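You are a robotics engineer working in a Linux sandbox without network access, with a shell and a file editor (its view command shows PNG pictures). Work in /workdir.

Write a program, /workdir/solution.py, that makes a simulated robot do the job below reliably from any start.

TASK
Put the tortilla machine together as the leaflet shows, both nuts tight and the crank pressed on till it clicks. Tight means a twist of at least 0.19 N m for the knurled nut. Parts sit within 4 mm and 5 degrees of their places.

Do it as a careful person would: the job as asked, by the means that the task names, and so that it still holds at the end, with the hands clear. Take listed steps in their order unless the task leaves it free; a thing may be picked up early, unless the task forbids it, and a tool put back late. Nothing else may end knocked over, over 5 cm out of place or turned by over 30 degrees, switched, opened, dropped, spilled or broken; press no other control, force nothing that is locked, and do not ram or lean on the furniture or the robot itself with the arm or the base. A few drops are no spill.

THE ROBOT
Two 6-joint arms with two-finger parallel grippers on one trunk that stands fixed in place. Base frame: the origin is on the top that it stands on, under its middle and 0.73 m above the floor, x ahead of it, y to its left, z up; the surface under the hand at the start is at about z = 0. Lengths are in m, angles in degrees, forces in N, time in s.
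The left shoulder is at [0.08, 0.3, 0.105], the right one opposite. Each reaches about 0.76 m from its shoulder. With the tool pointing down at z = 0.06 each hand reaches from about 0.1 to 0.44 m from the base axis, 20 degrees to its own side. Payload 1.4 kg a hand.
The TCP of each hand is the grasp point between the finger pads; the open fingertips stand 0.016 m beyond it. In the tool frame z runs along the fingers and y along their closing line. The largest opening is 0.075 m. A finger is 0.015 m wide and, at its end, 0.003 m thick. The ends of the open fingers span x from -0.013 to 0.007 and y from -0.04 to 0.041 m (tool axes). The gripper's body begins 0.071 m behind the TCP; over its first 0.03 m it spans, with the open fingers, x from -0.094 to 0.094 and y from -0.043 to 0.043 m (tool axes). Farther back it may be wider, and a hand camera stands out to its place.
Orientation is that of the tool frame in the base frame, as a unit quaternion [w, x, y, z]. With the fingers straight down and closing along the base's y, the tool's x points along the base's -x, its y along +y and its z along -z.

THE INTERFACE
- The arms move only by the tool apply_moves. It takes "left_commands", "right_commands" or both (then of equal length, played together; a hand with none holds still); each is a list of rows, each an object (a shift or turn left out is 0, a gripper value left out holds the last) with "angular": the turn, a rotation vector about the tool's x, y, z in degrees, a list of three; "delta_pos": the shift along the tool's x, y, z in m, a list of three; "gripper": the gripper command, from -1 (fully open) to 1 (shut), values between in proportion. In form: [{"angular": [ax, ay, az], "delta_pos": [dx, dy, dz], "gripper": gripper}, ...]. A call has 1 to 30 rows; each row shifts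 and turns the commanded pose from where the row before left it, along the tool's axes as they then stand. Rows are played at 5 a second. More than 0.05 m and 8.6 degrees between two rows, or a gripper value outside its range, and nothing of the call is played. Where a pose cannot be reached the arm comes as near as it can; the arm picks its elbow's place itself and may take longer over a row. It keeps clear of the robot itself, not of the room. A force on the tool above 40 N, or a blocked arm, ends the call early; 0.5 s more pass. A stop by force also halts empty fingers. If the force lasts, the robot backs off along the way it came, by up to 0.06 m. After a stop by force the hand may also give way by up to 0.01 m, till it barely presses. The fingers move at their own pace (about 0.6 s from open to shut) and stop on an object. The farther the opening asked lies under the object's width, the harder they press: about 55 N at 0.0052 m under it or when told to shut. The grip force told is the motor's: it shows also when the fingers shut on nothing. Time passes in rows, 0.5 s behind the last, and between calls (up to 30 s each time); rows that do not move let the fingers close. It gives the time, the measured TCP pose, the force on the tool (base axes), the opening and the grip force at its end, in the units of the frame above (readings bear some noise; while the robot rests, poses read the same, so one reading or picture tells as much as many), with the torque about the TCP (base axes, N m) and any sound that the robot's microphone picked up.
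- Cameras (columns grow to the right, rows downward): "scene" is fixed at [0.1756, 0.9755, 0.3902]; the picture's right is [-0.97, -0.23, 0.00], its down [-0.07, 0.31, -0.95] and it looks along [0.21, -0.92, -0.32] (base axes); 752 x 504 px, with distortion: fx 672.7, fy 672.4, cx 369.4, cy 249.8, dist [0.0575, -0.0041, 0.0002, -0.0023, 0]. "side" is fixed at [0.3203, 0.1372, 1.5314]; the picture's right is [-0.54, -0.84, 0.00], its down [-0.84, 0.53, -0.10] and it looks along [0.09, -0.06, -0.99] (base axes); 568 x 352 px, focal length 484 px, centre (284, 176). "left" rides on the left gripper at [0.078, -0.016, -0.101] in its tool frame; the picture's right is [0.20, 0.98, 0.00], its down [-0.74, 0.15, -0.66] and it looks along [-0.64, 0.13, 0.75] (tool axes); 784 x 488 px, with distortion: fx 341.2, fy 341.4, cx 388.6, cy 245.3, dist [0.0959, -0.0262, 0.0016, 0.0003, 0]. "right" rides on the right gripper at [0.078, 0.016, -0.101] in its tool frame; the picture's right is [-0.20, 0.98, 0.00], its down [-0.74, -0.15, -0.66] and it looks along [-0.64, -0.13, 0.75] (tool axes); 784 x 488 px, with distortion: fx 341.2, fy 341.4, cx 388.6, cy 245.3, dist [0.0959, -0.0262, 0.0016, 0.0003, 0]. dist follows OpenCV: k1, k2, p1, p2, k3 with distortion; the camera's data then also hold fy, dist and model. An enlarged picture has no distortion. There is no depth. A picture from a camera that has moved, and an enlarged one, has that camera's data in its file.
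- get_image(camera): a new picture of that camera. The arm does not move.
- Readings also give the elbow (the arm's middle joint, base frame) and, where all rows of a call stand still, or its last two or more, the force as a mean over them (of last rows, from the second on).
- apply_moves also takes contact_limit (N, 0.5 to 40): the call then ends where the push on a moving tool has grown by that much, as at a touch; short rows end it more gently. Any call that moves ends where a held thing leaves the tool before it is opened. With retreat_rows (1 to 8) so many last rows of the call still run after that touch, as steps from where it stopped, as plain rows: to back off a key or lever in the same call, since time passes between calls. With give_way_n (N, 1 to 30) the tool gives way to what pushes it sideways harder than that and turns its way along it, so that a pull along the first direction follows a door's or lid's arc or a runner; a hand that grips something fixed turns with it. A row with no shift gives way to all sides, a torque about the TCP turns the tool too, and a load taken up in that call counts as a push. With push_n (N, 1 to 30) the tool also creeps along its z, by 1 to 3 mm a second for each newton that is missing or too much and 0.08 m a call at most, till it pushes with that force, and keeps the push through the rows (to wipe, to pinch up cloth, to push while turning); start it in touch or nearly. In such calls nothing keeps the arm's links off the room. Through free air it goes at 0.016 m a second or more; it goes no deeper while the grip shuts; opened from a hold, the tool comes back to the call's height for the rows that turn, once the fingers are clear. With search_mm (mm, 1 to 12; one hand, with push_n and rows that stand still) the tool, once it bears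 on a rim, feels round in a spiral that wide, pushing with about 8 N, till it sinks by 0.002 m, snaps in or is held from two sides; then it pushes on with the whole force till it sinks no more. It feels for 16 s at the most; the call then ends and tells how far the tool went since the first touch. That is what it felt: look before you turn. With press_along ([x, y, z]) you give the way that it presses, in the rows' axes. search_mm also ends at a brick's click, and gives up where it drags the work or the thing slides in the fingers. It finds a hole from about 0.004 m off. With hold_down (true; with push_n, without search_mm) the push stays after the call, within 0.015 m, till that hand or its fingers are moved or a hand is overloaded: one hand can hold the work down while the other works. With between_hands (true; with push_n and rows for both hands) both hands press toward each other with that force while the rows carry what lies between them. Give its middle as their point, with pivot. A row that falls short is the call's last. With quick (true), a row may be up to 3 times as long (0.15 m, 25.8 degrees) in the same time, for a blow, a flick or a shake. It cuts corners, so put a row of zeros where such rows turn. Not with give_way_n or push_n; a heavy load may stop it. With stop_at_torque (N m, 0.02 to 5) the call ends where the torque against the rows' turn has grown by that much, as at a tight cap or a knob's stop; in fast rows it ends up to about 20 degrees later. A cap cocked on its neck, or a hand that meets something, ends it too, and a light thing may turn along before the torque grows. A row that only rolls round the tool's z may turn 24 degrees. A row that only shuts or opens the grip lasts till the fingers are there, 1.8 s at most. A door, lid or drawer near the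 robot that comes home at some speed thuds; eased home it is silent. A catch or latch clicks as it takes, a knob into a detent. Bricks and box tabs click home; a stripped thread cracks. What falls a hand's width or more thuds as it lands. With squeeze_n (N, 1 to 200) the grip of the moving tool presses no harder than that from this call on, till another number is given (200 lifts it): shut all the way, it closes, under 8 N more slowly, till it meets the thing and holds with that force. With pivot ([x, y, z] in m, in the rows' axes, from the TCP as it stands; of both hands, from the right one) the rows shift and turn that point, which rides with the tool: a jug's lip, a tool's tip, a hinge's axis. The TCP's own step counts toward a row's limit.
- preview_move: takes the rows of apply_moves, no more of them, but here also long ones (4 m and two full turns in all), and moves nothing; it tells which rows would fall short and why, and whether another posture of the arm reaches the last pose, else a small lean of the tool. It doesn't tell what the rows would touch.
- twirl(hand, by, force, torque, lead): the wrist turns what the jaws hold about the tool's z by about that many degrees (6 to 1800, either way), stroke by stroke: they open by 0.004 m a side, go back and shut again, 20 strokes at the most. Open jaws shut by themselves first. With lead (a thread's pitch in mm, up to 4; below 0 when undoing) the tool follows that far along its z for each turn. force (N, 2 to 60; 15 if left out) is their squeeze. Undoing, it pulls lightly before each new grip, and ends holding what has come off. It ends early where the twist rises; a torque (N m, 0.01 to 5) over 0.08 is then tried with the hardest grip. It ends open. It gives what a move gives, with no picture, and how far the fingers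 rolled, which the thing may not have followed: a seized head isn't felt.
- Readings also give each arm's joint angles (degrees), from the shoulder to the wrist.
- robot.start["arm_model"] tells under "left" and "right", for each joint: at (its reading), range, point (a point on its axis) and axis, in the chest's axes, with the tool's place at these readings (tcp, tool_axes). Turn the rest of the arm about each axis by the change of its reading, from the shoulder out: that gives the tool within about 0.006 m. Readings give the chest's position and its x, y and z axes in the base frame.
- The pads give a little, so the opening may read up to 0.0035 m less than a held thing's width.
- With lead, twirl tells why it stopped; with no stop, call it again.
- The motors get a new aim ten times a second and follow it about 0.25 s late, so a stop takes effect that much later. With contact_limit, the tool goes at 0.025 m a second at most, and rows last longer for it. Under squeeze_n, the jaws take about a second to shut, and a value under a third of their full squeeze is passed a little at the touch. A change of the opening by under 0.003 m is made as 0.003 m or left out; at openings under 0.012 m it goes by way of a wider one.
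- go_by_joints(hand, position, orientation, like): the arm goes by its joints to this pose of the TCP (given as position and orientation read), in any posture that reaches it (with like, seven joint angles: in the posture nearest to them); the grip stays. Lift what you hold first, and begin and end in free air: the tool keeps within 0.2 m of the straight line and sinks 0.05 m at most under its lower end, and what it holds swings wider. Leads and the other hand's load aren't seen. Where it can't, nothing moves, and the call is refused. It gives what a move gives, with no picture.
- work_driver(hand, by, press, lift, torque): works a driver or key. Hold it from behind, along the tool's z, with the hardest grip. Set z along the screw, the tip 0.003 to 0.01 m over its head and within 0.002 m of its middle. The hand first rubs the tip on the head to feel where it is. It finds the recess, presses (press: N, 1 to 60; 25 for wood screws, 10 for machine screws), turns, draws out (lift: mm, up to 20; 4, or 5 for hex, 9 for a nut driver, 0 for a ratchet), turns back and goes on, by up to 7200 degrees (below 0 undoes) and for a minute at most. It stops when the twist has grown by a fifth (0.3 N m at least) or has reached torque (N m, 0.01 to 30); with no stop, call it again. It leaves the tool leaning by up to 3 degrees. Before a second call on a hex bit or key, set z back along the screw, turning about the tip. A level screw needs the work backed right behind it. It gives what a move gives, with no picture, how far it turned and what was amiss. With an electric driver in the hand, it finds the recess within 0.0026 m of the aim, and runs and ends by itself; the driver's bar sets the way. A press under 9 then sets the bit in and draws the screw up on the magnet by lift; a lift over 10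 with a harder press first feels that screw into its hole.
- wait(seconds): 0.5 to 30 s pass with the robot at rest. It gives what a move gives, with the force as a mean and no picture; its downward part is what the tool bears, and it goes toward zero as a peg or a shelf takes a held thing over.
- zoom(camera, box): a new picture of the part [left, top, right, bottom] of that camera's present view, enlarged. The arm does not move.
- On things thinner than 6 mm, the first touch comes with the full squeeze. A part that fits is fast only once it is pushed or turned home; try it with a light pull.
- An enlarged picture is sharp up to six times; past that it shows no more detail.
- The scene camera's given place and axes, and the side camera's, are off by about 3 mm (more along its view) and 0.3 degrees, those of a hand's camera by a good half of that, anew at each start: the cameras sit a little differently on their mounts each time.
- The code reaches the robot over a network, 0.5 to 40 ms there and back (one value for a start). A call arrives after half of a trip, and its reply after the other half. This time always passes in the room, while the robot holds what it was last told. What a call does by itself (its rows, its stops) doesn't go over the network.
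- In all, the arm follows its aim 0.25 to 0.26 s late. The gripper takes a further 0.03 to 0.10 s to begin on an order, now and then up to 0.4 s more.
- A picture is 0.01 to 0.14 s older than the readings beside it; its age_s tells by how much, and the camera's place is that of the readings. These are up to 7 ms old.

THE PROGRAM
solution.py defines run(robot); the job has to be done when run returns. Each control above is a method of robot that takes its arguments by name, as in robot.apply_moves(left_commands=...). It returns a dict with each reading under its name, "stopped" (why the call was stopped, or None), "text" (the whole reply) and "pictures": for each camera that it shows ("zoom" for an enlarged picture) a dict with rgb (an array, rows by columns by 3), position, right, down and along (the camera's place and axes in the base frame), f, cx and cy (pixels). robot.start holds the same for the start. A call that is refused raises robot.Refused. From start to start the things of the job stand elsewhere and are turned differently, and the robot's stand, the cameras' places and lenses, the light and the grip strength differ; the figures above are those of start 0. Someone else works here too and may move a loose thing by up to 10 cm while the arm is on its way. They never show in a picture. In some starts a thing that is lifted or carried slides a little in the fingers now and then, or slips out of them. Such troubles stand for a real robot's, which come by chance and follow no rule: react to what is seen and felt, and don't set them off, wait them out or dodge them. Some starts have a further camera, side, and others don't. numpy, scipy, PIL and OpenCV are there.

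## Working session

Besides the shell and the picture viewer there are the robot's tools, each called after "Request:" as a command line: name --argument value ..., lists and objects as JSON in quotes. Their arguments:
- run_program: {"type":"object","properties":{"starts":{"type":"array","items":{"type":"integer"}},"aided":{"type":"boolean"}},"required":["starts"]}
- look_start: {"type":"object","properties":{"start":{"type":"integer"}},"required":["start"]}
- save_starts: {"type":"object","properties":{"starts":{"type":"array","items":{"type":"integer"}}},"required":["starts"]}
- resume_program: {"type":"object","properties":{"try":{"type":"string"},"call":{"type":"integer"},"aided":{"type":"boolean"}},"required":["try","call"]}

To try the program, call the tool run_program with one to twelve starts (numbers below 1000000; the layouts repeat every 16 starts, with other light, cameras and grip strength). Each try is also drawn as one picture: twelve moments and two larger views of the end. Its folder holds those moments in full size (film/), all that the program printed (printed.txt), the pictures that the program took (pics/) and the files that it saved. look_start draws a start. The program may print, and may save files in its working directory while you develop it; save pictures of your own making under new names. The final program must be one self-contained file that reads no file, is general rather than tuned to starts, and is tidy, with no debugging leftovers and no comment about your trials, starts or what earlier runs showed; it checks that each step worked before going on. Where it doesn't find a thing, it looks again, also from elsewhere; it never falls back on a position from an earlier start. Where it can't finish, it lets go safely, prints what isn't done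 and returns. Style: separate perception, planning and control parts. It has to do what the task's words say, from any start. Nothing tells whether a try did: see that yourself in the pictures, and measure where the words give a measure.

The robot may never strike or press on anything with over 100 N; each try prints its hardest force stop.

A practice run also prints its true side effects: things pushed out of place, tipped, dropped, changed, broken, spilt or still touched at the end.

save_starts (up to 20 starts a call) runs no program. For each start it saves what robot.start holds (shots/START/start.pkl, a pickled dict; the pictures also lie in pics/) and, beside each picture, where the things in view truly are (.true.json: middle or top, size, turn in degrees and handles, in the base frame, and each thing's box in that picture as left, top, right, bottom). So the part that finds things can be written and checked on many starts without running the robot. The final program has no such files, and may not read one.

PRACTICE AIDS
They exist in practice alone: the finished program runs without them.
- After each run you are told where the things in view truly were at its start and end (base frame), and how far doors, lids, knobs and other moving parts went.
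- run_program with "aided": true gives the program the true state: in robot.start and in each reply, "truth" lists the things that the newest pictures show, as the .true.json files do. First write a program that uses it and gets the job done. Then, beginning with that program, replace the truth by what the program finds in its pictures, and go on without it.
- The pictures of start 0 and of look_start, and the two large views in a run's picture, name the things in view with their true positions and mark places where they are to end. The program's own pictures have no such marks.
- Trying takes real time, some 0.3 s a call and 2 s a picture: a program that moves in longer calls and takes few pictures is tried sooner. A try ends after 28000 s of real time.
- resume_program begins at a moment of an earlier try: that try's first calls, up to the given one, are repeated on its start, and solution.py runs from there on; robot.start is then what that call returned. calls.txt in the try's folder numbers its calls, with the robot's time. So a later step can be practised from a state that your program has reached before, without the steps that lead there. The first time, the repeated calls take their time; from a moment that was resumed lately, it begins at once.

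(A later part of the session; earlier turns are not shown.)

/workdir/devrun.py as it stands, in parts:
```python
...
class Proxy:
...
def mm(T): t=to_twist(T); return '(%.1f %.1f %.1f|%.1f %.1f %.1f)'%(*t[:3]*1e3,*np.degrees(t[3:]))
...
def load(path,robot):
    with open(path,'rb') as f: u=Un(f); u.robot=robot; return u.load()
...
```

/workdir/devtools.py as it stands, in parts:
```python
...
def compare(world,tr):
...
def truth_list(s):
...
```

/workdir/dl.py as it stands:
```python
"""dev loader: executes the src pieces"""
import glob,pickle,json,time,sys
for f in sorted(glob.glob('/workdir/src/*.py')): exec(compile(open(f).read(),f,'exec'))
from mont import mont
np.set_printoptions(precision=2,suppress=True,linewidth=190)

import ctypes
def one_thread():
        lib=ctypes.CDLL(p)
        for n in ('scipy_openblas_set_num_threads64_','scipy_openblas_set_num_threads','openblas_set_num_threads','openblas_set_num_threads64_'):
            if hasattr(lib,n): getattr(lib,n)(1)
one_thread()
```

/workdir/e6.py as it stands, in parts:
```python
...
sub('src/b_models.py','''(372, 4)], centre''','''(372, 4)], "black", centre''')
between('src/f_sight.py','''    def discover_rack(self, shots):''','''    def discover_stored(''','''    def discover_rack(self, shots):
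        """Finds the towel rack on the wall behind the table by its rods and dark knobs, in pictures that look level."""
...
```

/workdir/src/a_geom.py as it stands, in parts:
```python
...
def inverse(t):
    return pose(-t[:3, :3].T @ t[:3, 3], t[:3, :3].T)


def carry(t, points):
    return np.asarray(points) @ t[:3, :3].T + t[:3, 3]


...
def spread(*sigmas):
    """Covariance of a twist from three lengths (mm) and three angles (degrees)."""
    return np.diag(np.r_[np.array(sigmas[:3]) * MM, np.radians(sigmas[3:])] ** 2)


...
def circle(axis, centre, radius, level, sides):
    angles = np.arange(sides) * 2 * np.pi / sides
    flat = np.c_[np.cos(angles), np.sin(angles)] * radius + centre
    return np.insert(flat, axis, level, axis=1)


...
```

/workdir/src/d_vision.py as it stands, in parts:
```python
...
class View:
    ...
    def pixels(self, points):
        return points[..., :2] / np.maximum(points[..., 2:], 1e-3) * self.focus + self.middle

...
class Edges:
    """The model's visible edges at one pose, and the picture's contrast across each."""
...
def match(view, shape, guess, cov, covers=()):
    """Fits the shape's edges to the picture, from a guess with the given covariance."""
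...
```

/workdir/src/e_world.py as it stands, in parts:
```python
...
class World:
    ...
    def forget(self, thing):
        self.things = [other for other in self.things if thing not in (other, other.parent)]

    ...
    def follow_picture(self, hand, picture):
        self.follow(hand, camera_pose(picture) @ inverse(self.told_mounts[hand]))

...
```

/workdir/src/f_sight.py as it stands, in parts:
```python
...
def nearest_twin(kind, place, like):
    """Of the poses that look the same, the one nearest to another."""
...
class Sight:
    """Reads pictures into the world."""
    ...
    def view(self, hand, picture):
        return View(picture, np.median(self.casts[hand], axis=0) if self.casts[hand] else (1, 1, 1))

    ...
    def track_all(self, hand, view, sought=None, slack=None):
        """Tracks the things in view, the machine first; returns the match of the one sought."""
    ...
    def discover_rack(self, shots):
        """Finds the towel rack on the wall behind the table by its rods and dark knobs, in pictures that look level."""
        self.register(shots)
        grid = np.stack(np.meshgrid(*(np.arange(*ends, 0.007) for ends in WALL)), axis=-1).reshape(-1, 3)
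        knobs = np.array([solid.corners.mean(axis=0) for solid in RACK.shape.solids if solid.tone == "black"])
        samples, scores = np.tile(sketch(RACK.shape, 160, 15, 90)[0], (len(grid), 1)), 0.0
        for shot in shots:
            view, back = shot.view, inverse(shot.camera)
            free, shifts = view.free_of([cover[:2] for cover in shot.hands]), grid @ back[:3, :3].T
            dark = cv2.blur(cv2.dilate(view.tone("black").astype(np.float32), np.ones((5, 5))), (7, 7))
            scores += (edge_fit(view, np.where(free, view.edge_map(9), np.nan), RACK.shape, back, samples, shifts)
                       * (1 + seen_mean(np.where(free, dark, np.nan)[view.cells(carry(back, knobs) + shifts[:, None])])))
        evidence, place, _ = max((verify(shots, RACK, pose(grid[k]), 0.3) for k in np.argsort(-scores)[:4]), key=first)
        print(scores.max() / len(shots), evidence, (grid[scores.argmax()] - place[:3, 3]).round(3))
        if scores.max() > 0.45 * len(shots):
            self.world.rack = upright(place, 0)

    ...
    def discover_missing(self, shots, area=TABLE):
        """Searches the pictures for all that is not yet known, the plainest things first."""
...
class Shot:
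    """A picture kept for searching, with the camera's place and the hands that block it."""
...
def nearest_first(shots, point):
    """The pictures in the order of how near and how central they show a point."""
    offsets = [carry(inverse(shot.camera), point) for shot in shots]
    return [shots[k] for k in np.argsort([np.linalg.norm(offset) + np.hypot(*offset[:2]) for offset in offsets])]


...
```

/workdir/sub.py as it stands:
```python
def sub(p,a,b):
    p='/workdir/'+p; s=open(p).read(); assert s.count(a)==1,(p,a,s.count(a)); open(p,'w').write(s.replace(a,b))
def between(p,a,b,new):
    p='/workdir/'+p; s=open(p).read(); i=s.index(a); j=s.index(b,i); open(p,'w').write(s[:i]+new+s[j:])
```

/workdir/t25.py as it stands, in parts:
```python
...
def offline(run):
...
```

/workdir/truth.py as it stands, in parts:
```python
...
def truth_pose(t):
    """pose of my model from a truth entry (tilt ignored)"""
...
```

```bash
cd /workdir && cat > e7.py <<'EOF'
from sub import *
sub('src/f_sight.py','''        print(scores.max() / len(shots), evidence, (grid[scores.argmax()] - place[:3, 3]).round(3))
        if scores.max() > 0.45 * len(shots):''','''        if scores.max() > 0.65 * len(shots) and evidence > -0.1:''')
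EOF
python e7.py; cat > t39.py <<'EOF'
from t25 import *
run=sys.argv[1]; kinds=[globals()[k] for k in sys.argv[2:]]
s,w,si,shots=offline(run); S=shots[1:9]+shots[10:]
TR={}
for t in truth_list(s%16):
    k,T=truth_pose(t)
    if k is not None: TR.setdefault(k,[]).append(T)
def err(kind,place):
    T=min(TR[kind],key=lambda T:gap(T,place)[0]); p=nearest_twin(kind,place,T)
    return '%s %.0f'%(((carry(p,kind.shape.centre)-carry(T,kind.shape.centre))*1e3).round().astype(int),gap(p,T)[1])
v=dl.verify
def ver(shots,kind,place,tilt):
    out=v(shots,kind,place,tilt)
    if kind in kinds: print(kind.name,'tilt',round(tilt,1),err(kind,place),'-> %.2f'%out[0],err(kind,out[1]),(np.sqrt(np.diag(out[2]))[:3]*1e3).round(1))
    return out
dl.verify=ver
reg=Sight.register
def register(self,shots):
    reg(self,shots); print('  registered',[(t.kind.name,err(t.kind,t.pose)) for t in w.things if t.kind in kinds+[FRAME]])
Sight.register=register
si.discover_missing(S)
print(compare(w,truth_list(s%16)))
EOF
(python t39.py 025_start16 SLIDE LID > /tmp/a.txt 2>&1; python t39.py 024_start7 BOARD LID >> /tmp/a.txt 2>&1) & (python t39.py 025_start18 SLIDE LID > /tmp/b.txt 2>&1; python t39.py 025_start29 LID >> /tmp/b.txt 2>&1); wait; cat /tmp/a.txt /tmp/b.txt
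```

```text
  registered [('frame', '[ 2  1 -1] 0')]
slide tilt 5 [ 0 -2 -4] 4 -> 1.90 [ 2 -2  2] 0 [1.5 1.3 0.4]
slide tilt 5 [ 7 -2 -4] 86 -> 0.27 [-4  1 -8] 91 [1.4 1.3 0.6]
slide tilt 5 [-6 -2 -4] 177 -> -1.02 [-7 -4 -5] 179 [3.2 2.8 0.8]
slide tilt 5 [ 7 -2 -4] 94 -> 0.38 [ -4  -1 -12] 92 [1.5 1.4 0.6]
slide tilt 5 [ 2 -2  2] 180 -> -0.75 [-2 -4 -5] 180 [2.6 2.3 1. ]
slide tilt 0.7 [ 2 -2 -2] 0 -> 1.91 [ 2 -2  2] 0 [1.5 1.3 0.4]
  registered [('frame', '[2 1 0] 0'), ('slide', '[-2 12  8] 1')]
lid tilt 5 [ 3 -3 -4] 0 -> 1.21 [-2 -1 -1] 6 [1.4 1.5 0.7]
lid tilt 5 [ -7 -18  -4] 8 -> 1.21 [-3 -2  0] 5 [1.5 1.5 0.7]
lid tilt 5 [-362 -293   -4] 52 -> -0.04 [-371 -298   -3] 54 [4.2 4.8 4.2]
lid tilt 5 [-342 -293   -4] 52 -> -0.35 [-342 -293   -4] 52 [7. 7. 5.]
lid tilt 0.7 [-2 -1 -2] 1 -> 1.23 [-6  0  4] 3 [1.5 1.5 0.6]
  registered [('frame', '[1 2 0] 0'), ('slide', '[-3 13  8] 1'), ('lid', '[-4  1  0] 3')]
frame [1 2 0] 0; whit [1 2 2] 0; blue [1 3 2] 0; bar [2 3 0] 10; bar [1 3 1] 1; guard [2 3 0] 0; hopper [ 1 -1 -1] 3; lid [-4  1  0] 3; slide [-3 13  8] 1 !!!; nut [2 3 0] 0; nut [ 1  3 -1] 1; crank [ 0 -1  0] 1; board [1 3 0] 0; board [-1 -1  0] 0
  registered [('frame', '[-1  1 -1] 1')]
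  registered [('frame', '[ 0  2 -1] 0')]
lid tilt 5 [-2 -4 -3] 3 -> 0.48 [-11   1   5] 9 [1.6 1.4 0.6]
lid tilt 5 [ 8  1 -3] 25 -> 0.45 [-10   1   4] 9 [1.6 1.4 0.6]
lid tilt 5 [-2  1 -3] 20 -> 0.47 [-12   1   6] 9 [1.7 1.3 0.6]
lid tilt 5 [ 88 497  -3] 78 -> -1.37 [ 88 497  -3] 78 [7. 7. 5.]
lid tilt 0.7 [-11   1  -1] 1 -> -0.06 [-10   0   5] 1 [1.7 1.4 0.7]
board tilt 0.3 [0 2 0] 0 -> 1.12 [14  2  0] 0 [1.4 1.1 0.3]
board tilt 0.3 [-5 -1  0] 1 -> 1.15 [-5  0  1] 0 [1.4 1.1 0.3]
  registered [('frame', '[ 1  3 -1] 0'), ('lid', '[-10   2   3] 9'), ('board', '[19  3  0] 0'), ('board', '[-4  1  0] 0')]
frame [ 1  3 -1] 0; whit [2 3 1] 0; blue [2 3 2] 0; bar [2 2 0] 0; bar [ 2  2 -1] 2; guard [3 2 0] 0; hopper [ 0  0 -1] 0; lid [-10   2   3] 9; slide [-1  1  0] 1; nut [ 3  2 -1] 0; nut [ 2  3 -1] 0; crank [-2  1 -1] 1; board [19  3  0] 0 !!!; board [-4  1  0] 0
  registered [('frame', '[ 3 -2 -1] 0')]
slide tilt 5 [ 5 -6 -4] 2 -> 1.27 [-3 -5  6] 2 [1.9 1.6 0.4]
slide tilt 5 [ 5 -6 -4] 92 -> -0.39 [-9 -6  3] 89 [2.1 2.3 0.8]
slide tilt 5 [-2 -6 -4] 178 -> -0.33 [-14  -7  25] 180 [2.8 2.6 0.8]
slide tilt 5 [38 -6 -4] 85 -> -0.67 [  3  -3 -19] 92 [2.8 2.6 1.9]
slide tilt 5 [-3 -4  6] 180 -> -0.54 [-17  -8   8] 179 [3.1 2.8 1.7]
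slide tilt 0.7 [-3 -5 -2] 0 -> 1.80 [ 0 -5  6] 2 [1.7 1.4 0.4]
  registered [('frame', '[ 0 -1 -1] 0'), ('slide', '[-3  1  3] 1')]
lid tilt 5 [ 5 -5 -3] 3 -> 1.28 [ 4 -6 -2] 8 [1.4 1.4 0.6]
lid tilt 5 [ 5 -5 -3] 26 -> 1.27 [ 3 -6 -2] 8 [1.4 1.4 0.6]
lid tilt 5 [-15 -15  -3] 11 -> 0.12 [ 13  -6 -13] 5 [1.6 1.6 0.8]
lid tilt 5 [ 80 556  -3] 19 -> -1.23 [ 68 559  -7] 20 [3.6 4.5 4.6]
lid tilt 0.7 [ 4 -6 -1] 1 -> 1.07 [ 7 -6 -4] 7 [1.4 1.5 0.7]
  registered [('frame', '[ 0 -1 -1] 0'), ('slide', '[-3  1  3] 1'), ('lid', '[ 1 -5 -1] 8')]
frame [ 0 -1 -1] 0; whit [ 1 -1  1] 0; blue [ 1 -1  1] 0; bar [ 1 -1 -1] 1; bar [ 1 -1  0] 0; guard [ 2 -1 -1] 1; hopper [ 0 -4 -1] 0; lid [ 1 -5 -1] 8; slide [-3  1  3] 1; nut [ 1 -1 -1] 0; nut [ 2  1 -3] 0; crank [-1 -4  0] 0; board [-1 -4  0] 1; board [ 1 -1  0] 0
  registered [('frame', '[ 1  1 -1] 0')]
  registered [('frame', '[ 0  2 -1] 0')]
lid tilt 5 [11 -6 -4] 1 -> 0.60 [-1 -2 -2] 7 [1.6 1.3 0.7]
lid tilt 5 [-9 -1 -4] 1 -> 0.61 [-5 -1  0] 6 [1.6 1.3 0.7]
lid tilt 5 [ 6 -1 -4] 24 -> 0.97 [ 2 -2 -2] 1 [1.7 1.2 0.6]
lid tilt 5 [ -4 -26  -4] 6 -> -0.66 [ -5 -24   0] 14 [4.6 3.4 3.7]
lid tilt 0.7 [ 2 -2 -2] 0 -> 0.62 [-18   1  13] 2 [1.7 1.2 0.6]
  registered [('frame', '[-1  1 -1] 0'), ('lid', '[ 2 -3 -2] 1')]
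frame [-1  1 -1] 0; whit [-1  1  2] 0; blue [-1  2  2] 0; bar [-2  2  1] 0; bar [-1  2  1] 1; guard [0 2 1] 0; hopper [-2 -2 -1] 1; lid [ 2 -3 -2] 1; slide [-2 -2  0] 1; nut [0 1 0] 0; nut [-1  3 -1] 1; crank [-3 -2  0] 1; board [23  1  0] 0 !!!; board [-3 -2  0] 1
```

```bash
cd /workdir && cat > t40.py <<'EOF'
from t25 import *
from devrun import load,Proxy,mm
class R: start=None; Refused=Exception
ims=[]
for run in sys.argv[2:]:
    kind=globals()[sys.argv[1]]
    s=int(run.split('start')[1]); job=load('runs/%s/st/38.pkl'%run,Proxy(R)); w=job.world; si=job.sight
    T=[truth_pose(t)[1] for t in truth_list(s%16) if truth_pose(t)[0] is kind][0]; th=w.all(kind)[0]; old=th.pose; w.forget(th)
    fs=[f for f in sorted(glob.glob(f'runs/{run}/pics/*.json')) if 'true' not in f and '/000' not in f]; shots=[]
    for f in fs[10:18]:
        p=json.load(open(f)); p['rgb']=np.array(Image.open(f[:-4]+'png').convert('RGB')); h=f.split('_')[-1][:-5]
        w.follow_picture(h,p); v=si.view(h,p); si.track_all(h,v); shots.append(Shot(si,h,v))
    for sh in nearest_first(shots,T[:3,3])[:2]:
        back=inverse(sh.camera); a=match(sh.view,kind.shape,back@T,spread(2.5,2.5,1,.5,.5,1),sh.covers); b=match(sh.view,kind.shape,back@old,spread(1,1,1,.5,.5,1),sh.covers)
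        print(run,'true %.2f/%.0f s%.2f t%.2f c%.2f'%(a.merit,a.length,a.support,a.tint,a.clutter),mm(inverse(back@T)@a.place),' old %.2f/%.0f'%(b.merit,b.length))
        u=sh.view.pixels(carry(back@T,kind.shape.centre)); H,W=sh.view.rgb.shape[:2]; x,y=int(W-u[0]),int(H-u[1]); x=min(max(x,80),W-80); y=min(max(y,55),H-55)
        raw=np.ascontiguousarray(sh.view.rgb[::-1,::-1,::-1]); raw=cv2.resize(raw[y-55:y+55,x-80:x+80],None,fx=3,fy=3,interpolation=cv2.INTER_CUBIC); raw=(255*(raw/255.)**0.7).astype(np.uint8)
        e=Edges(sh.view,kind.shape,a.place,sh.covers,2); ov=raw.copy()
        for px in e.pixels: cv2.circle(ov,(int((W-1-px[0]-(x-80)+.5)*3),int((H-1-px[1]-(y-55)+.5)*3)),1,(0,255,0),-1)
        ims+=[raw,ov]
cv2.imwrite('v/a.jpg',cv2.resize(np.vstack([np.hstack(ims[i:i+4]) for i in range(0,len(ims),4)]),None,fx=.8,fy=.8,interpolation=cv2.INTER_AREA))
EOF
python t40.py LID 024_start7 025_start18 025_start29
```

```text
024_start7 true 0.38/633 s0.40 t0.70 c0.07 (1.8 -1.8 0.3|-0.2 -0.2 0.8)  old 0.53/708
024_start7 true 0.36/863 s0.39 t0.68 c0.08 (1.6 -2.1 -0.4|-0.5 -0.2 -0.3)  old 0.52/960
025_start18 true 0.20/351 s0.22 t0.67 c0.02 (2.0 2.2 -0.1|-0.1 0.1 0.4)  old 0.69/273
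025_start18 true 0.19/645 s0.21 t0.68 c0.12 (-2.9 -3.7 -0.0|0.4 0.0 -0.2)  old 0.66/603
025_start29 true 0.57/570 s0.57 t0.96 c0.00 (2.7 0.3 -0.4|0.1 0.2 0.0)  old 0.53/600
025_start29 true 0.68/916 s0.68 t0.97 c0.01 (2.3 0.0 -0.8|-0.3 0.3 0.0)  old 0.40/999
```

View /workdir/v/a.jpg

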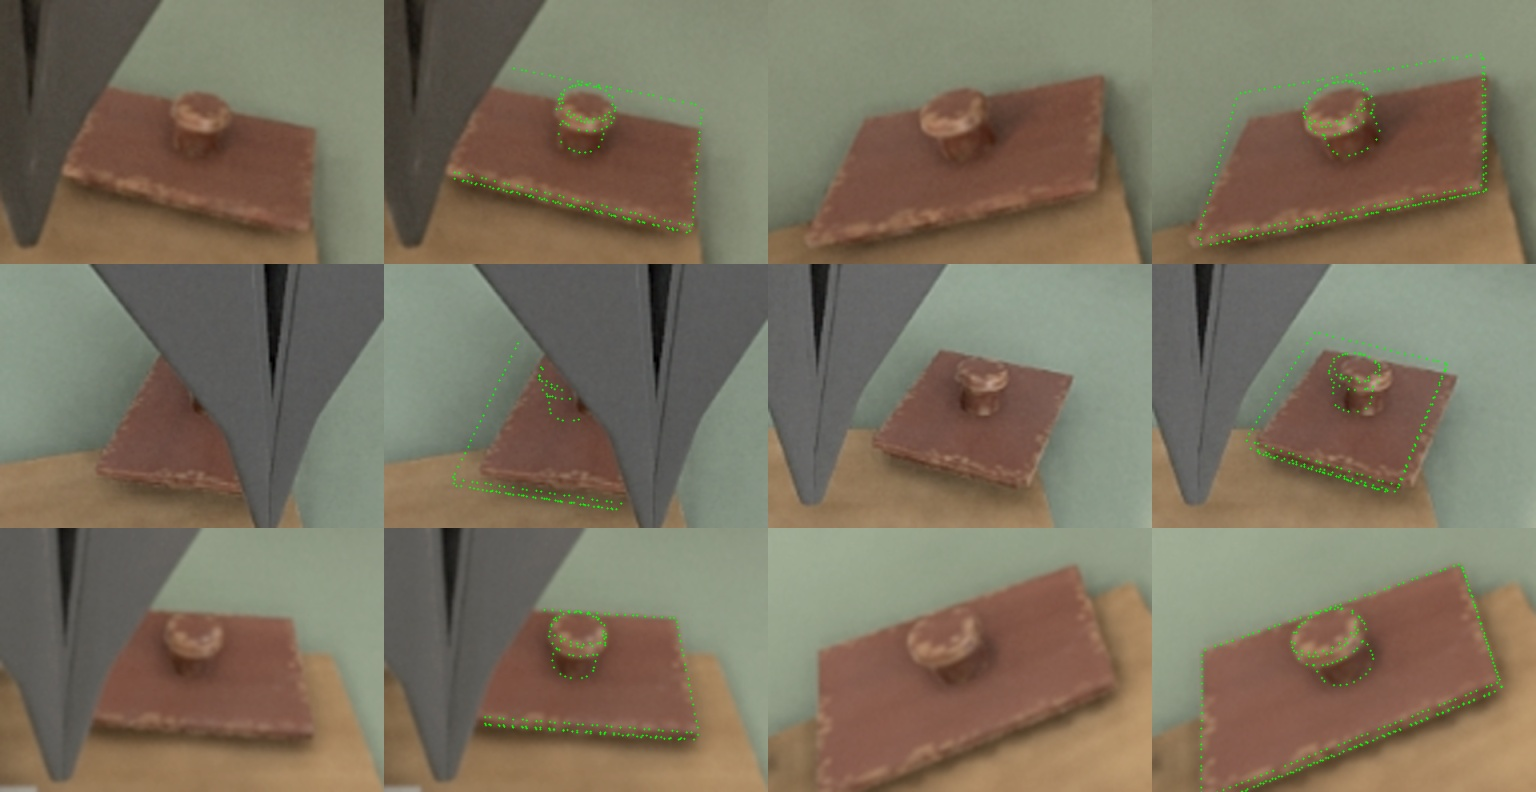

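```bash
cd /workdir; ls; wc -l src/*; cat src/a_geom.py src/b_models.py
```

```text
__pycache__
build.py
crop.py
devrun.py
devtools.py
dl.py
dv.py
e1.py
e2.py
e3.py
e4.py
e5.py
e6.py
e7.py
kin0.py
lg.sh
lib0.py
m_frame.py
m_grip.py
m_p1.py
m_p2.py
m_p3.py
m_roll.py
meas.py
mont.py
ovs.py
pics
replay.py
runs
sheet.py
shots
sol_020.py
sol_023.py
sol_full.py
solution.py
src
start0
sub.py
t1.py
t10.py
t11.py
t12.py
t13.py
t14.py
t15.py
t16.py
t17.py
t18.py
t19.py
t2.py
t20.py
t21.py
t22.py
t23.py
t24.py
t25.py
t26.py
t27.py
t28.py
t29.py
t3.py
t30.py
t31.py
t32.py
t33.py
t34.py
t35.py
t36.py
t37.py
t38.py
t39.py
t4.py
t40.py
t5.py
t6.py
t7.py
t8.py
t9.py
tab.py
truth.py
v
   221 src/a_geom.py
   168 src/b_models.py
    96 src/c_kin.py
   307 src/d_vision.py
   173 src/e_world.py
   295 src/f_sight.py
   471 src/g_plan.py
   129 src/h_control.py
   565 src/i_job.py
  2425 total
"""Assembles the tortilla machine.

The arms' readings are some millimetres and degrees off, so every grasp and every
fit is steered by the hand cameras: solid models of the parts and of the frame are
matched to the edges in the pictures, and the hand is moved by what is left over.
"""
import functools
import itertools

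import cv2
import numpy as np
from scipy.spatial import ConvexHull
from scipy.spatial.transform import Rotation

cv2.setNumThreads(1)

MM = 0.001
HANDS = ("left", "right")
EX, EY, EZ = np.eye(3)


# =============================================================================
# Geometry: poses and solids
# =============================================================================

def unit(v):
    v = np.asarray(v, float)
    return v / (np.linalg.norm(v, axis=-1, keepdims=True) + 1e-12)


def pose(position=(0, 0, 0), rotation=None):
    out = np.eye(4)
    out[:3, 3] = position
    if rotation is not None:
        out[:3, :3] = rotation
    return out


def shift(x=0.0, y=0.0, z=0.0):
    return pose((x, y, z))


def turn(x=0.0, y=0.0, z=0.0):
    """The pose that turns by a rotation vector given in degrees."""
    return pose(rotation=cv2.Rodrigues(np.radians([x, y, z]))[0])


def inverse(t):
    return pose(-t[:3, :3].T @ t[:3, 3], t[:3, :3].T)


def carry(t, points):
    return np.asarray(points) @ t[:3, :3].T + t[:3, 3]


def from_twist(twist):
    """Pose from three shifts (m) and a rotation vector (rad)."""
    return pose(twist[:3], cv2.Rodrigues(np.array(twist[3:], float))[0])


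def to_twist(t):
    return np.r_[t[:3, 3], Rotation.from_matrix(t[:3, :3]).as_rotvec()]


def gap(a, b):
    """Distance (m) and angle (degrees) between two poses."""
    twist = to_twist(inverse(a) @ b)
    return np.linalg.norm(twist[:3]), np.degrees(np.linalg.norm(twist[3:]))


def blend(a, b, share):
    out = a @ from_twist(np.r_[0, 0, 0, to_twist(inverse(a) @ b)[3:] * share])
    out[:3, 3] = a[:3, 3] + share * (b[:3, 3] - a[:3, 3])
    return out


def heading(t):
    return np.degrees(np.arctan2(t[1, 0], t[0, 0]))


def spread(*sigmas):
    """Covariance of a twist from three lengths (mm) and three angles (degrees)."""
    return np.diag(np.r_[np.array(sigmas[:3]) * MM, np.radians(sigmas[3:])] ** 2)


def adjoint(t):
    """Maps a twist in the axes of t to the same motion in the outer axes."""
    rot, (x, y, z) = t[:3, :3], t[:3, 3]
    out = np.zeros((6, 6))
    out[:3, :3] = out[3:, 3:] = rot
    out[:3, 3:] = np.array([[0, -z, y], [z, 0, -x], [-y, x, 0]]) @ rot
    return out


class Solid:
    """A convex solid, given by its corners in millimetres."""

    def __init__(self, corners, tone=None, outline=True):
        self.corners = np.asarray(corners, float) * MM
        self.tone = tone
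        self.outline = outline
        hull = ConvexHull(self.corners)
        _, first, face = np.unique(np.round(hull.equations * [1, 1, 1, 10], 4) + 0.0, axis=0,
                                   return_index=True, return_inverse=True)
        self.planes = hull.equations[first]
        self.triangles, self.normals = self.corners[hull.simplices], hull.equations[:, :3]
        self.volume = hull.volume
        self.edges = [(*np.delete(hull.simplices[i], k), face[i], face[j])
                      for i, near in enumerate(hull.neighbors) for k, j in enumerate(near)
                      if i < j and hull.equations[i, :3] @ hull.equations[j, :3] < 0.9999]


def box(xs, ys, zs, *tone, **options):
    return Solid(list(itertools.product(xs, ys, zs)), *tone, **options)


def tapered(layers, *tone, **options):
    """The hull of level rectangles, each given as (xs, ys, z)."""
    return Solid([(x, y, z) for xs, ys, z in layers for x in xs for y in ys], *tone, **options)


def circle(axis, centre, radius, level, sides):
    angles = np.arange(sides) * 2 * np.pi / sides
    flat = np.c_[np.cos(angles), np.sin(angles)] * radius + centre
    return np.insert(flat, axis, level, axis=1)


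def turned(axis, profile, *tone, centre=(0, 0), sides=24, **options):
    """A solid of revolution; its profile lists (level along the axis, radius)."""
    return Solid(np.vstack([circle(axis, centre, r, level, sides) for level, r in profile]), *tone, **options)


class Shape:
    """Solids and the rims of their holes, with points sampled on edges and faces."""

    CREASE = np.cos(np.radians(28))

    def __init__(self, solids, holes=(), spacing=2.5 * MM):
        self.solids = solids
        self.planes = np.vstack([s.planes for s in solids])
        self.starts = np.cumsum([0] + [len(s.planes) for s in solids[:-1]])
        self.corners = np.vstack([s.corners for s in solids])
        self.centre = (self.corners.min(0) + self.corners.max(0)) / 2
        self.half_size = np.ptp(self.corners, axis=0) / 2
        self.radius = np.linalg.norm(self.corners - self.centre, axis=1).max()
        ends, normals, owner, nodes = [], [], [], []
        for k, solid in enumerate(solids):
            base = sum(map(len, nodes))
            nodes.append(solid.corners)
            for i, j, f, g in solid.edges if solid.outline else ():
                ends.append((base + i, base + j))
                normals.append(solid.planes[[f, g], :3])
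                owner.append(k)
        for axis, centre, radius, level, facing in holes:
            base = sum(map(len, nodes))
            nodes.append(circle(axis, centre, radius, level, 24) * MM)
            for i in range(24):
                ends.append((base + i, base + (i + 1) % 24))
                normals.append(np.eye(3)[[axis, axis]] * facing)
                owner.append(-1)
        self.nodes = np.vstack(nodes)
        self._sample(np.array(ends, int).reshape(-1, 2), np.array(normals).reshape(-1, 2, 3),
                     np.array(owner, int), spacing)
        self._sprinkle()

    def _sprinkle(self, count=500):
        triangles = np.vstack([s.triangles for s in self.solids])
        normals = np.vstack([s.normals for s in self.solids])
        tones = np.concatenate([[s.tone or ""] * len(s.triangles) for s in self.solids])
        areas = np.linalg.norm(np.cross(*(triangles[:, 1:] - triangles[:, :1]).swapaxes(0, 1)), axis=1)
        chance = np.random.default_rng(0)
        picks = chance.choice(len(areas), count, p=areas / areas.sum())
        spots = np.einsum("ij,ijk->ik", chance.dirichlet((1, 1, 1), count), triangles[picks])
        keep = self.depth(spots + 0.3 * MM * normals[picks]) < 0
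        self.spots, self.spot_normals, self.spot_tones = spots[keep], normals[picks][keep], tones[picks][keep]

    def _sample(self, ends, normals, owner, spacing):
        length = np.linalg.norm(self.nodes[ends[:, 1]] - self.nodes[ends[:, 0]], axis=1)
        count = np.maximum(np.round(length / spacing), 1).astype(int)
        edge = np.repeat(np.arange(len(ends)), count)
        share = (np.arange(len(edge)) - np.repeat(np.cumsum(count) - count, count) + 0.5) / count[edge]
        a, b = self.nodes[ends[edge, 0]], self.nodes[ends[edge, 1]]
        points = a + share[:, None] * (b - a)
        n1, n2 = normals[edge, 0], normals[edge, 1]
        cosine = np.sum(n1 * n2, axis=1, keepdims=True)
        past1, past2 = unit(n2 - cosine * n1), unit(n1 - cosine * n2)
        probe = 0.15 * MM
        beside1 = self.depth(points + probe * (past1 - 0.3 * n1)) > 0
        beside2 = self.depth(points + probe * (past2 - 0.3 * n2)) > 0
        outside = self.depth(points + probe * unit(n1 + n2)) > 0
        hole = owner[edge] < 0
        crease = cosine[:, 0] < self.CREASE
        free = ~outside & ~(crease & (beside1 | beside2))
        nook = crease & outside & (beside1 ^ beside2)
        keep = hole | free | nook
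        self.points, self.along = points[keep], unit(b - a)[keep]
        self.normal1, self.normal2 = n1[keep], n2[keep]
        self.sharp, self.nook = (crease | hole)[keep], (nook & ~hole)[keep]
        self.owner, self.edge = owner[edge][keep], edge[keep]
        self.ends, self.share = ends[edge][keep], share[keep]
        self.length = (length / count)[edge][keep]

    def depth(self, points):
        """How deep points lie inside the shape; outside, about minus their distance."""
        heights = points @ self.planes[:, :3].T + self.planes[:, 3]
        return -np.maximum.reduceat(heights, self.starts, axis=1).min(axis=1)

    def hides(self, eye, points, grow=-0.12 * MM):
        """Which points the shape hides from the eye, all in its own axes."""
        rays = points - eye
        reach = np.clip(rays @ (self.centre - eye) / np.sum(rays * rays, axis=1), 0, 1)
        near = np.linalg.norm(eye + reach[:, None] * rays - self.centre, axis=1) < self.radius + abs(grow)
        hidden = np.zeros(len(points), bool)
        if near.any():
            rate = rays[near] @ self.planes[:, :3].T
            rate[np.abs(rate) < 1e-12] = 1e-12
            meet = (grow - self.planes[:, 3] - self.planes[:, :3] @ eye) / rate
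            enter = np.maximum.reduceat(np.where(rate < 0, meet, 0.0), self.starts, axis=1)
            leave = np.minimum.reduceat(np.where(rate > 0, meet, 1.0), self.starts, axis=1)
            hidden[near] = (np.maximum(enter, 0.0) < np.minimum(leave, 1.0)).any(axis=1)
        return hidden


# =============================================================================
# Models: the parts (in millimetres) and how the leaflet puts them together
# =============================================================================
# The machine's axes: origin on the table midway between the side walls, x from the
# open front to the back stop, y along the rollers toward the gears, z up.

SIDES = (-1, 1)
WALL_Y, WALL_TOP, SLOT_X, AXLE_Z = 68.4, 105.0, 23.55, 79.8
BAR_TOP, STUD_TOP = 112.8, 123.0


def span(side, a, b):
    return sorted((side * a, side * b))


def chamfered(xs, ys, z0, z1, cut, length, *tone):
    """A block whose end at z1 is cut back by cut over the given length."""
    inner = [(low + cut, high - cut) for low, high in (xs, ys)]
    return tapered([(xs, ys, z0), (xs, ys, z1 - np.sign(z1 - z0) * length), (*inner, z1)], *tone)


def frame_shape():
    solids = [box((-74.8, 74.8), (-79.2, 104.4), (0, 11.8), "red"), box((58.7, 66.5), (-62.1, 62.1), (11.8, 25.2), "red")]
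    for side in SIDES:
        wall = span(side, 62.4, 74.4)
        solids.append(box((-50, 50), wall, (11.8, 74.8), "red"))
        solids += [chamfered(xs, wall, 74.8, WALL_TOP, 0.85, 3.2, "red")
                   for xs in ((-50, -29.35), (-17.8, 17.8), (29.35, 50))]
        solids.append(turned(2, [(WALL_TOP, 2.9), (STUD_TOP - 1, 2.9), (STUD_TOP, 2.1)],
                             centre=(0, side * WALL_Y), sides=16))
        solids.append(box(span(side, 53.9, 60.1), (86.6, 103.5), (11.8, 49.7), "red"))
        solids += [box(span(side, 46.1, 53.9), ys, (11.8, 49.7), "red") for ys in ((86.6, 92.5), (97.7, 103.5))]
    return Shape(solids)


def roller_shape(tone, shaft_end):
    return Shape([turned(1, [(-60, 21.5), (-58.5, 23), (58.5, 23), (60, 21.5)], tone, sides=32),
                  turned(1, [(shaft_end, 4.2), (shaft_end + 1, 4.95), (78, 4.95)], sides=16),
                  turned(1, [(78, 23.2), (85.5, 23.2)], "brass", sides=20)], spacing=2 * MM)


def cradle_shape():
    ends = [span(side, 63, 72.8) for side in SIDES]
    return Shape([box((-11.9, 11.9), ys, (-27, -5), "wood") for ys in ends]
                 + [box(span(side, 5.7, 11.9), ys, (-5, 3.6), "wood") for ys in ends for side in SIDES])


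def bar_shape():
    feet = [chamfered(span(side, 18.55, 28.45), (-5.65, 5.65), 18.9, 0, 0.7, 1.7, "brass") for side in SIDES]
    return Shape([box((-50, 50), (-9, 9), (18.9, 26.7), "steel")] + feet,
                 [(2, (x, 0), 4.0, z, facing) for x in (-40, 0, 40) for z, facing in ((26.7, 1), (18.9, -1))],
                 spacing=1.5 * MM)


def nut_shape():
    return Shape([turned(2, [(4.9, 12.4), (15, 12.4)], "brass", sides=32), turned(2, [(0, 7.05), (4.9, 7.05)], "brass")],
                 [(2, (0, 0), 3.3, 15, 1), (2, (0, 0), 3.3, 0, -1)], spacing=1.2 * MM)


def guard_shape():
    return Shape([box((-53, 53), (-2, 2), (0, 98.6), "yellow"), box((-44.1, 44.1), (-10, -2), (95.1, 98.6), "yellow")],
                 spacing=2 * MM)


def holder_shape():
    return Shape([box((-34.8, 34.8), span(side, 2.5, 10.6), (0, 24), "wood") for side in SIDES])


def hopper_shape():
    solids = []
    for side in SIDES:
        end, length = span(side, 48.05, 51.05), (-48.05, 48.05)
        solids += [box(span(side, 33.9, 36.9), length, (28, 52), "steel"), box((-36.9, 36.9), end, (28, 52), "steel"),
                   box((-39.8, 39.8), end, (11.1, 28), "steel"),
                   tapered([((-26, 26), end, 11.1), ((-20, 20), end, 2.1)], "steel"),
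                   tapered([(span(side, 33.9, 36.9), length, 28), (span(side, 17, 20), length, 2.1)], "steel"),
                   box(span(side, 35, 45), (-74, 74), (8, 11.1), "steel")]
        solids += [turned(2, [(0, 1.8), (1.5, 3), (8, 3)], centre=(side * 40, y), sides=16) for y in (-68.2, 68.2)]
    return Shape(solids, spacing=2 * MM)


def lid_shape():
    return Shape([box((-38, 38), (-52, 52), (7.8, 12), "brown"),
                  chamfered((-33, 33), (-47.3, 47.3), 7.8, 0, 1.5, 1.5, "brown"),
                  turned(2, [(12, 9.85), (24, 9.85)], "brown"),
                  turned(2, [(24, 9.85), (28.3, 12.7), (33.2, 12.3), (34, 11)], "brown")], spacing=2 * MM)


def slide_shape():
    return Shape([box((-62, 62), (-60.5, 60.5), (0, 4), "white"), box((59, 62), (-57.5, 57.5), (4, 10.4), "white"),
                  chamfered((-61.8, -56), (-19.2, 19.2), 4, 29.5, 1, 1, "black")]
                 + [box((-62, 62), span(side, 57.5, 60.5), (4, 10.4), "white") for side in SIDES], spacing=2 * MM)


def crank_shape():
    """Origin in the mouth of the bore, the arm along x."""
    return Shape([turned(1, [(-26, 10.05), (0, 10.05)], "steel"), box((0, 54), (-25.2, -20.4), (-5.7, 5.7), "steel"),
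                  turned(1, [(-26.4, 7), (-20.4, 7)], "brown", centre=(52.2, 0)),
                  turned(1, [(-66, 9), (-65, 10), (-29.4, 10), (-26.4, 7)], "brown", centre=(52.2, 0))],
                 [(1, (0, 0), 5.45, 0, 1)], spacing=1.5 * MM)


def rack_shape():
    """The towel rack on the wall behind the table: four arms, two with cloths; origin under its hinge."""
    solids = []
    for z, bearing, cloth in ((250, 140, 55), (280, 175, None), (310, 215, 105), (340, 106, None)):
        arm = [turned(0, [(15, 5.5), (355, 5.5)], "steel", centre=(0, z), sides=12),
               turned(0, [(354, 5), (360, 9), (366, 9), (372, 4)], "black", centre=(0, z), sides=12)]
        if cloth:
            arm.append(tapered([((80, 315), (-9, 9), z + 9), ((70, 325), (-28, 28), cloth)], outline=False))
        solids += [Solid(carry(turn(z=bearing), part.corners / MM), part.tone, part.outline) for part in arm]
    return Shape(solids, spacing=4 * MM)


def gripper_shape(opening):
    """The fingers and the slide behind them, in the tool's axes."""
    layers = (((-6, 5.8), (0, 2.95), 15.5), ((-27, 7.3), (0, 6.55), -12.1),
              ((-44.3, 7.2), (1.6, 14.6), -31.6), ((-62, 7.5), (2.3, 21.4), -48.5))
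    solids = [box((-90, 10), (-44, 44), (-78, -52), outline=False)]
    for side in SIDES:
        half = opening / MM / 2
        placed = [(xs, span(side, half + a, half + b), z) for xs, (a, b), z in layers]
        solids += [tapered(placed[k:k + 2], "black") for k in range(3)]
        solids.append(box((-90, 9.5), span(side, half + 1.3, half + 22.4), (-71, -48.5), outline=False))
    return Shape(solids, spacing=1.5 * MM)


def at(x=0.0, y=0.0, z=0.0):
    return shift(x * MM, y * MM, z * MM)


class Kind:
    """A kind of part: its shape, the turns that leave it the same, the ways it can lie, and its weight (N)."""

    def __init__(self, name, shape, same=(), lies=(), axis=None, weight=0.0):
        self.name, self.shape, self.axis, self.weight = name, shape, axis, weight
        self.same = [np.eye(4), *same]
        self.rests = [self.resting(way) for way in (np.eye(4), *lies)]
        levers = np.sqrt(np.sum(shape.half_size ** 2) - shape.half_size ** 2)
        about = adjoint(pose(shape.centre))
        self.floor = about @ spread(0.15, 0.15, 0.15, *np.degrees(0.3 * MM / levers)) @ about.T

    def resting(self, way):
        """The pose of the part turned that way, its middle over the origin, on the plane z = 0."""
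        middle = carry(way, self.shape.centre)
        return shift(-middle[0], -middle[1], -carry(way, self.shape.corners)[:, 2].min()) @ way


HALF_TURN = [turn(z=180)]
FRAME = Kind("frame", frame_shape())
BOARD = Kind("board", Shape([box((-125, 125), (-150, 150), (0, 8), "wood")], spacing=5 * MM), HALF_TURN)
RACK = Kind("towel rack", rack_shape())
CRADLE = Kind("cradle", cradle_shape())
HOLDER = Kind("holder", holder_shape())
WHITE = Kind("white roller", roller_shape("white", -99.5), axis=1, weight=3.0)
BLUE = Kind("blue roller", roller_shape("blue", -77.5), axis=1, weight=3.0)
BAR = Kind("bearing bar", bar_shape(), HALF_TURN, [turn(x=80), turn(x=180)], weight=0.6)
NUT = Kind("nut", nut_shape(), lies=[turn(x=25), turn(x=50), turn(x=85), turn(x=180)], axis=2, weight=0.4)
GUARD = Kind("gear guard", guard_shape(), lies=[turn(x=-90), turn(x=85)], weight=0.6)
HOPPER = Kind("hopper", hopper_shape(), HALF_TURN, [turn(y=79), turn(x=180)], weight=1.8)
LID = Kind("lid", lid_shape(), HALF_TURN, [turn(y=139)], weight=0.4)
SLIDE = Kind("slide", slide_shape(), lies=[turn(y=171)], weight=0.9)
CRANK = Kind("crank", crank_shape(), lies=[turn(x=180)], weight=0.6)

STANDS = {WHITE: CRADLE, BLUE: CRADLE, GUARD: HOLDER}
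STORED = {kind: Kind(kind.name, Shape(kind.shape.solids + stand.shape.solids)) for kind, stand in STANDS.items()}
```

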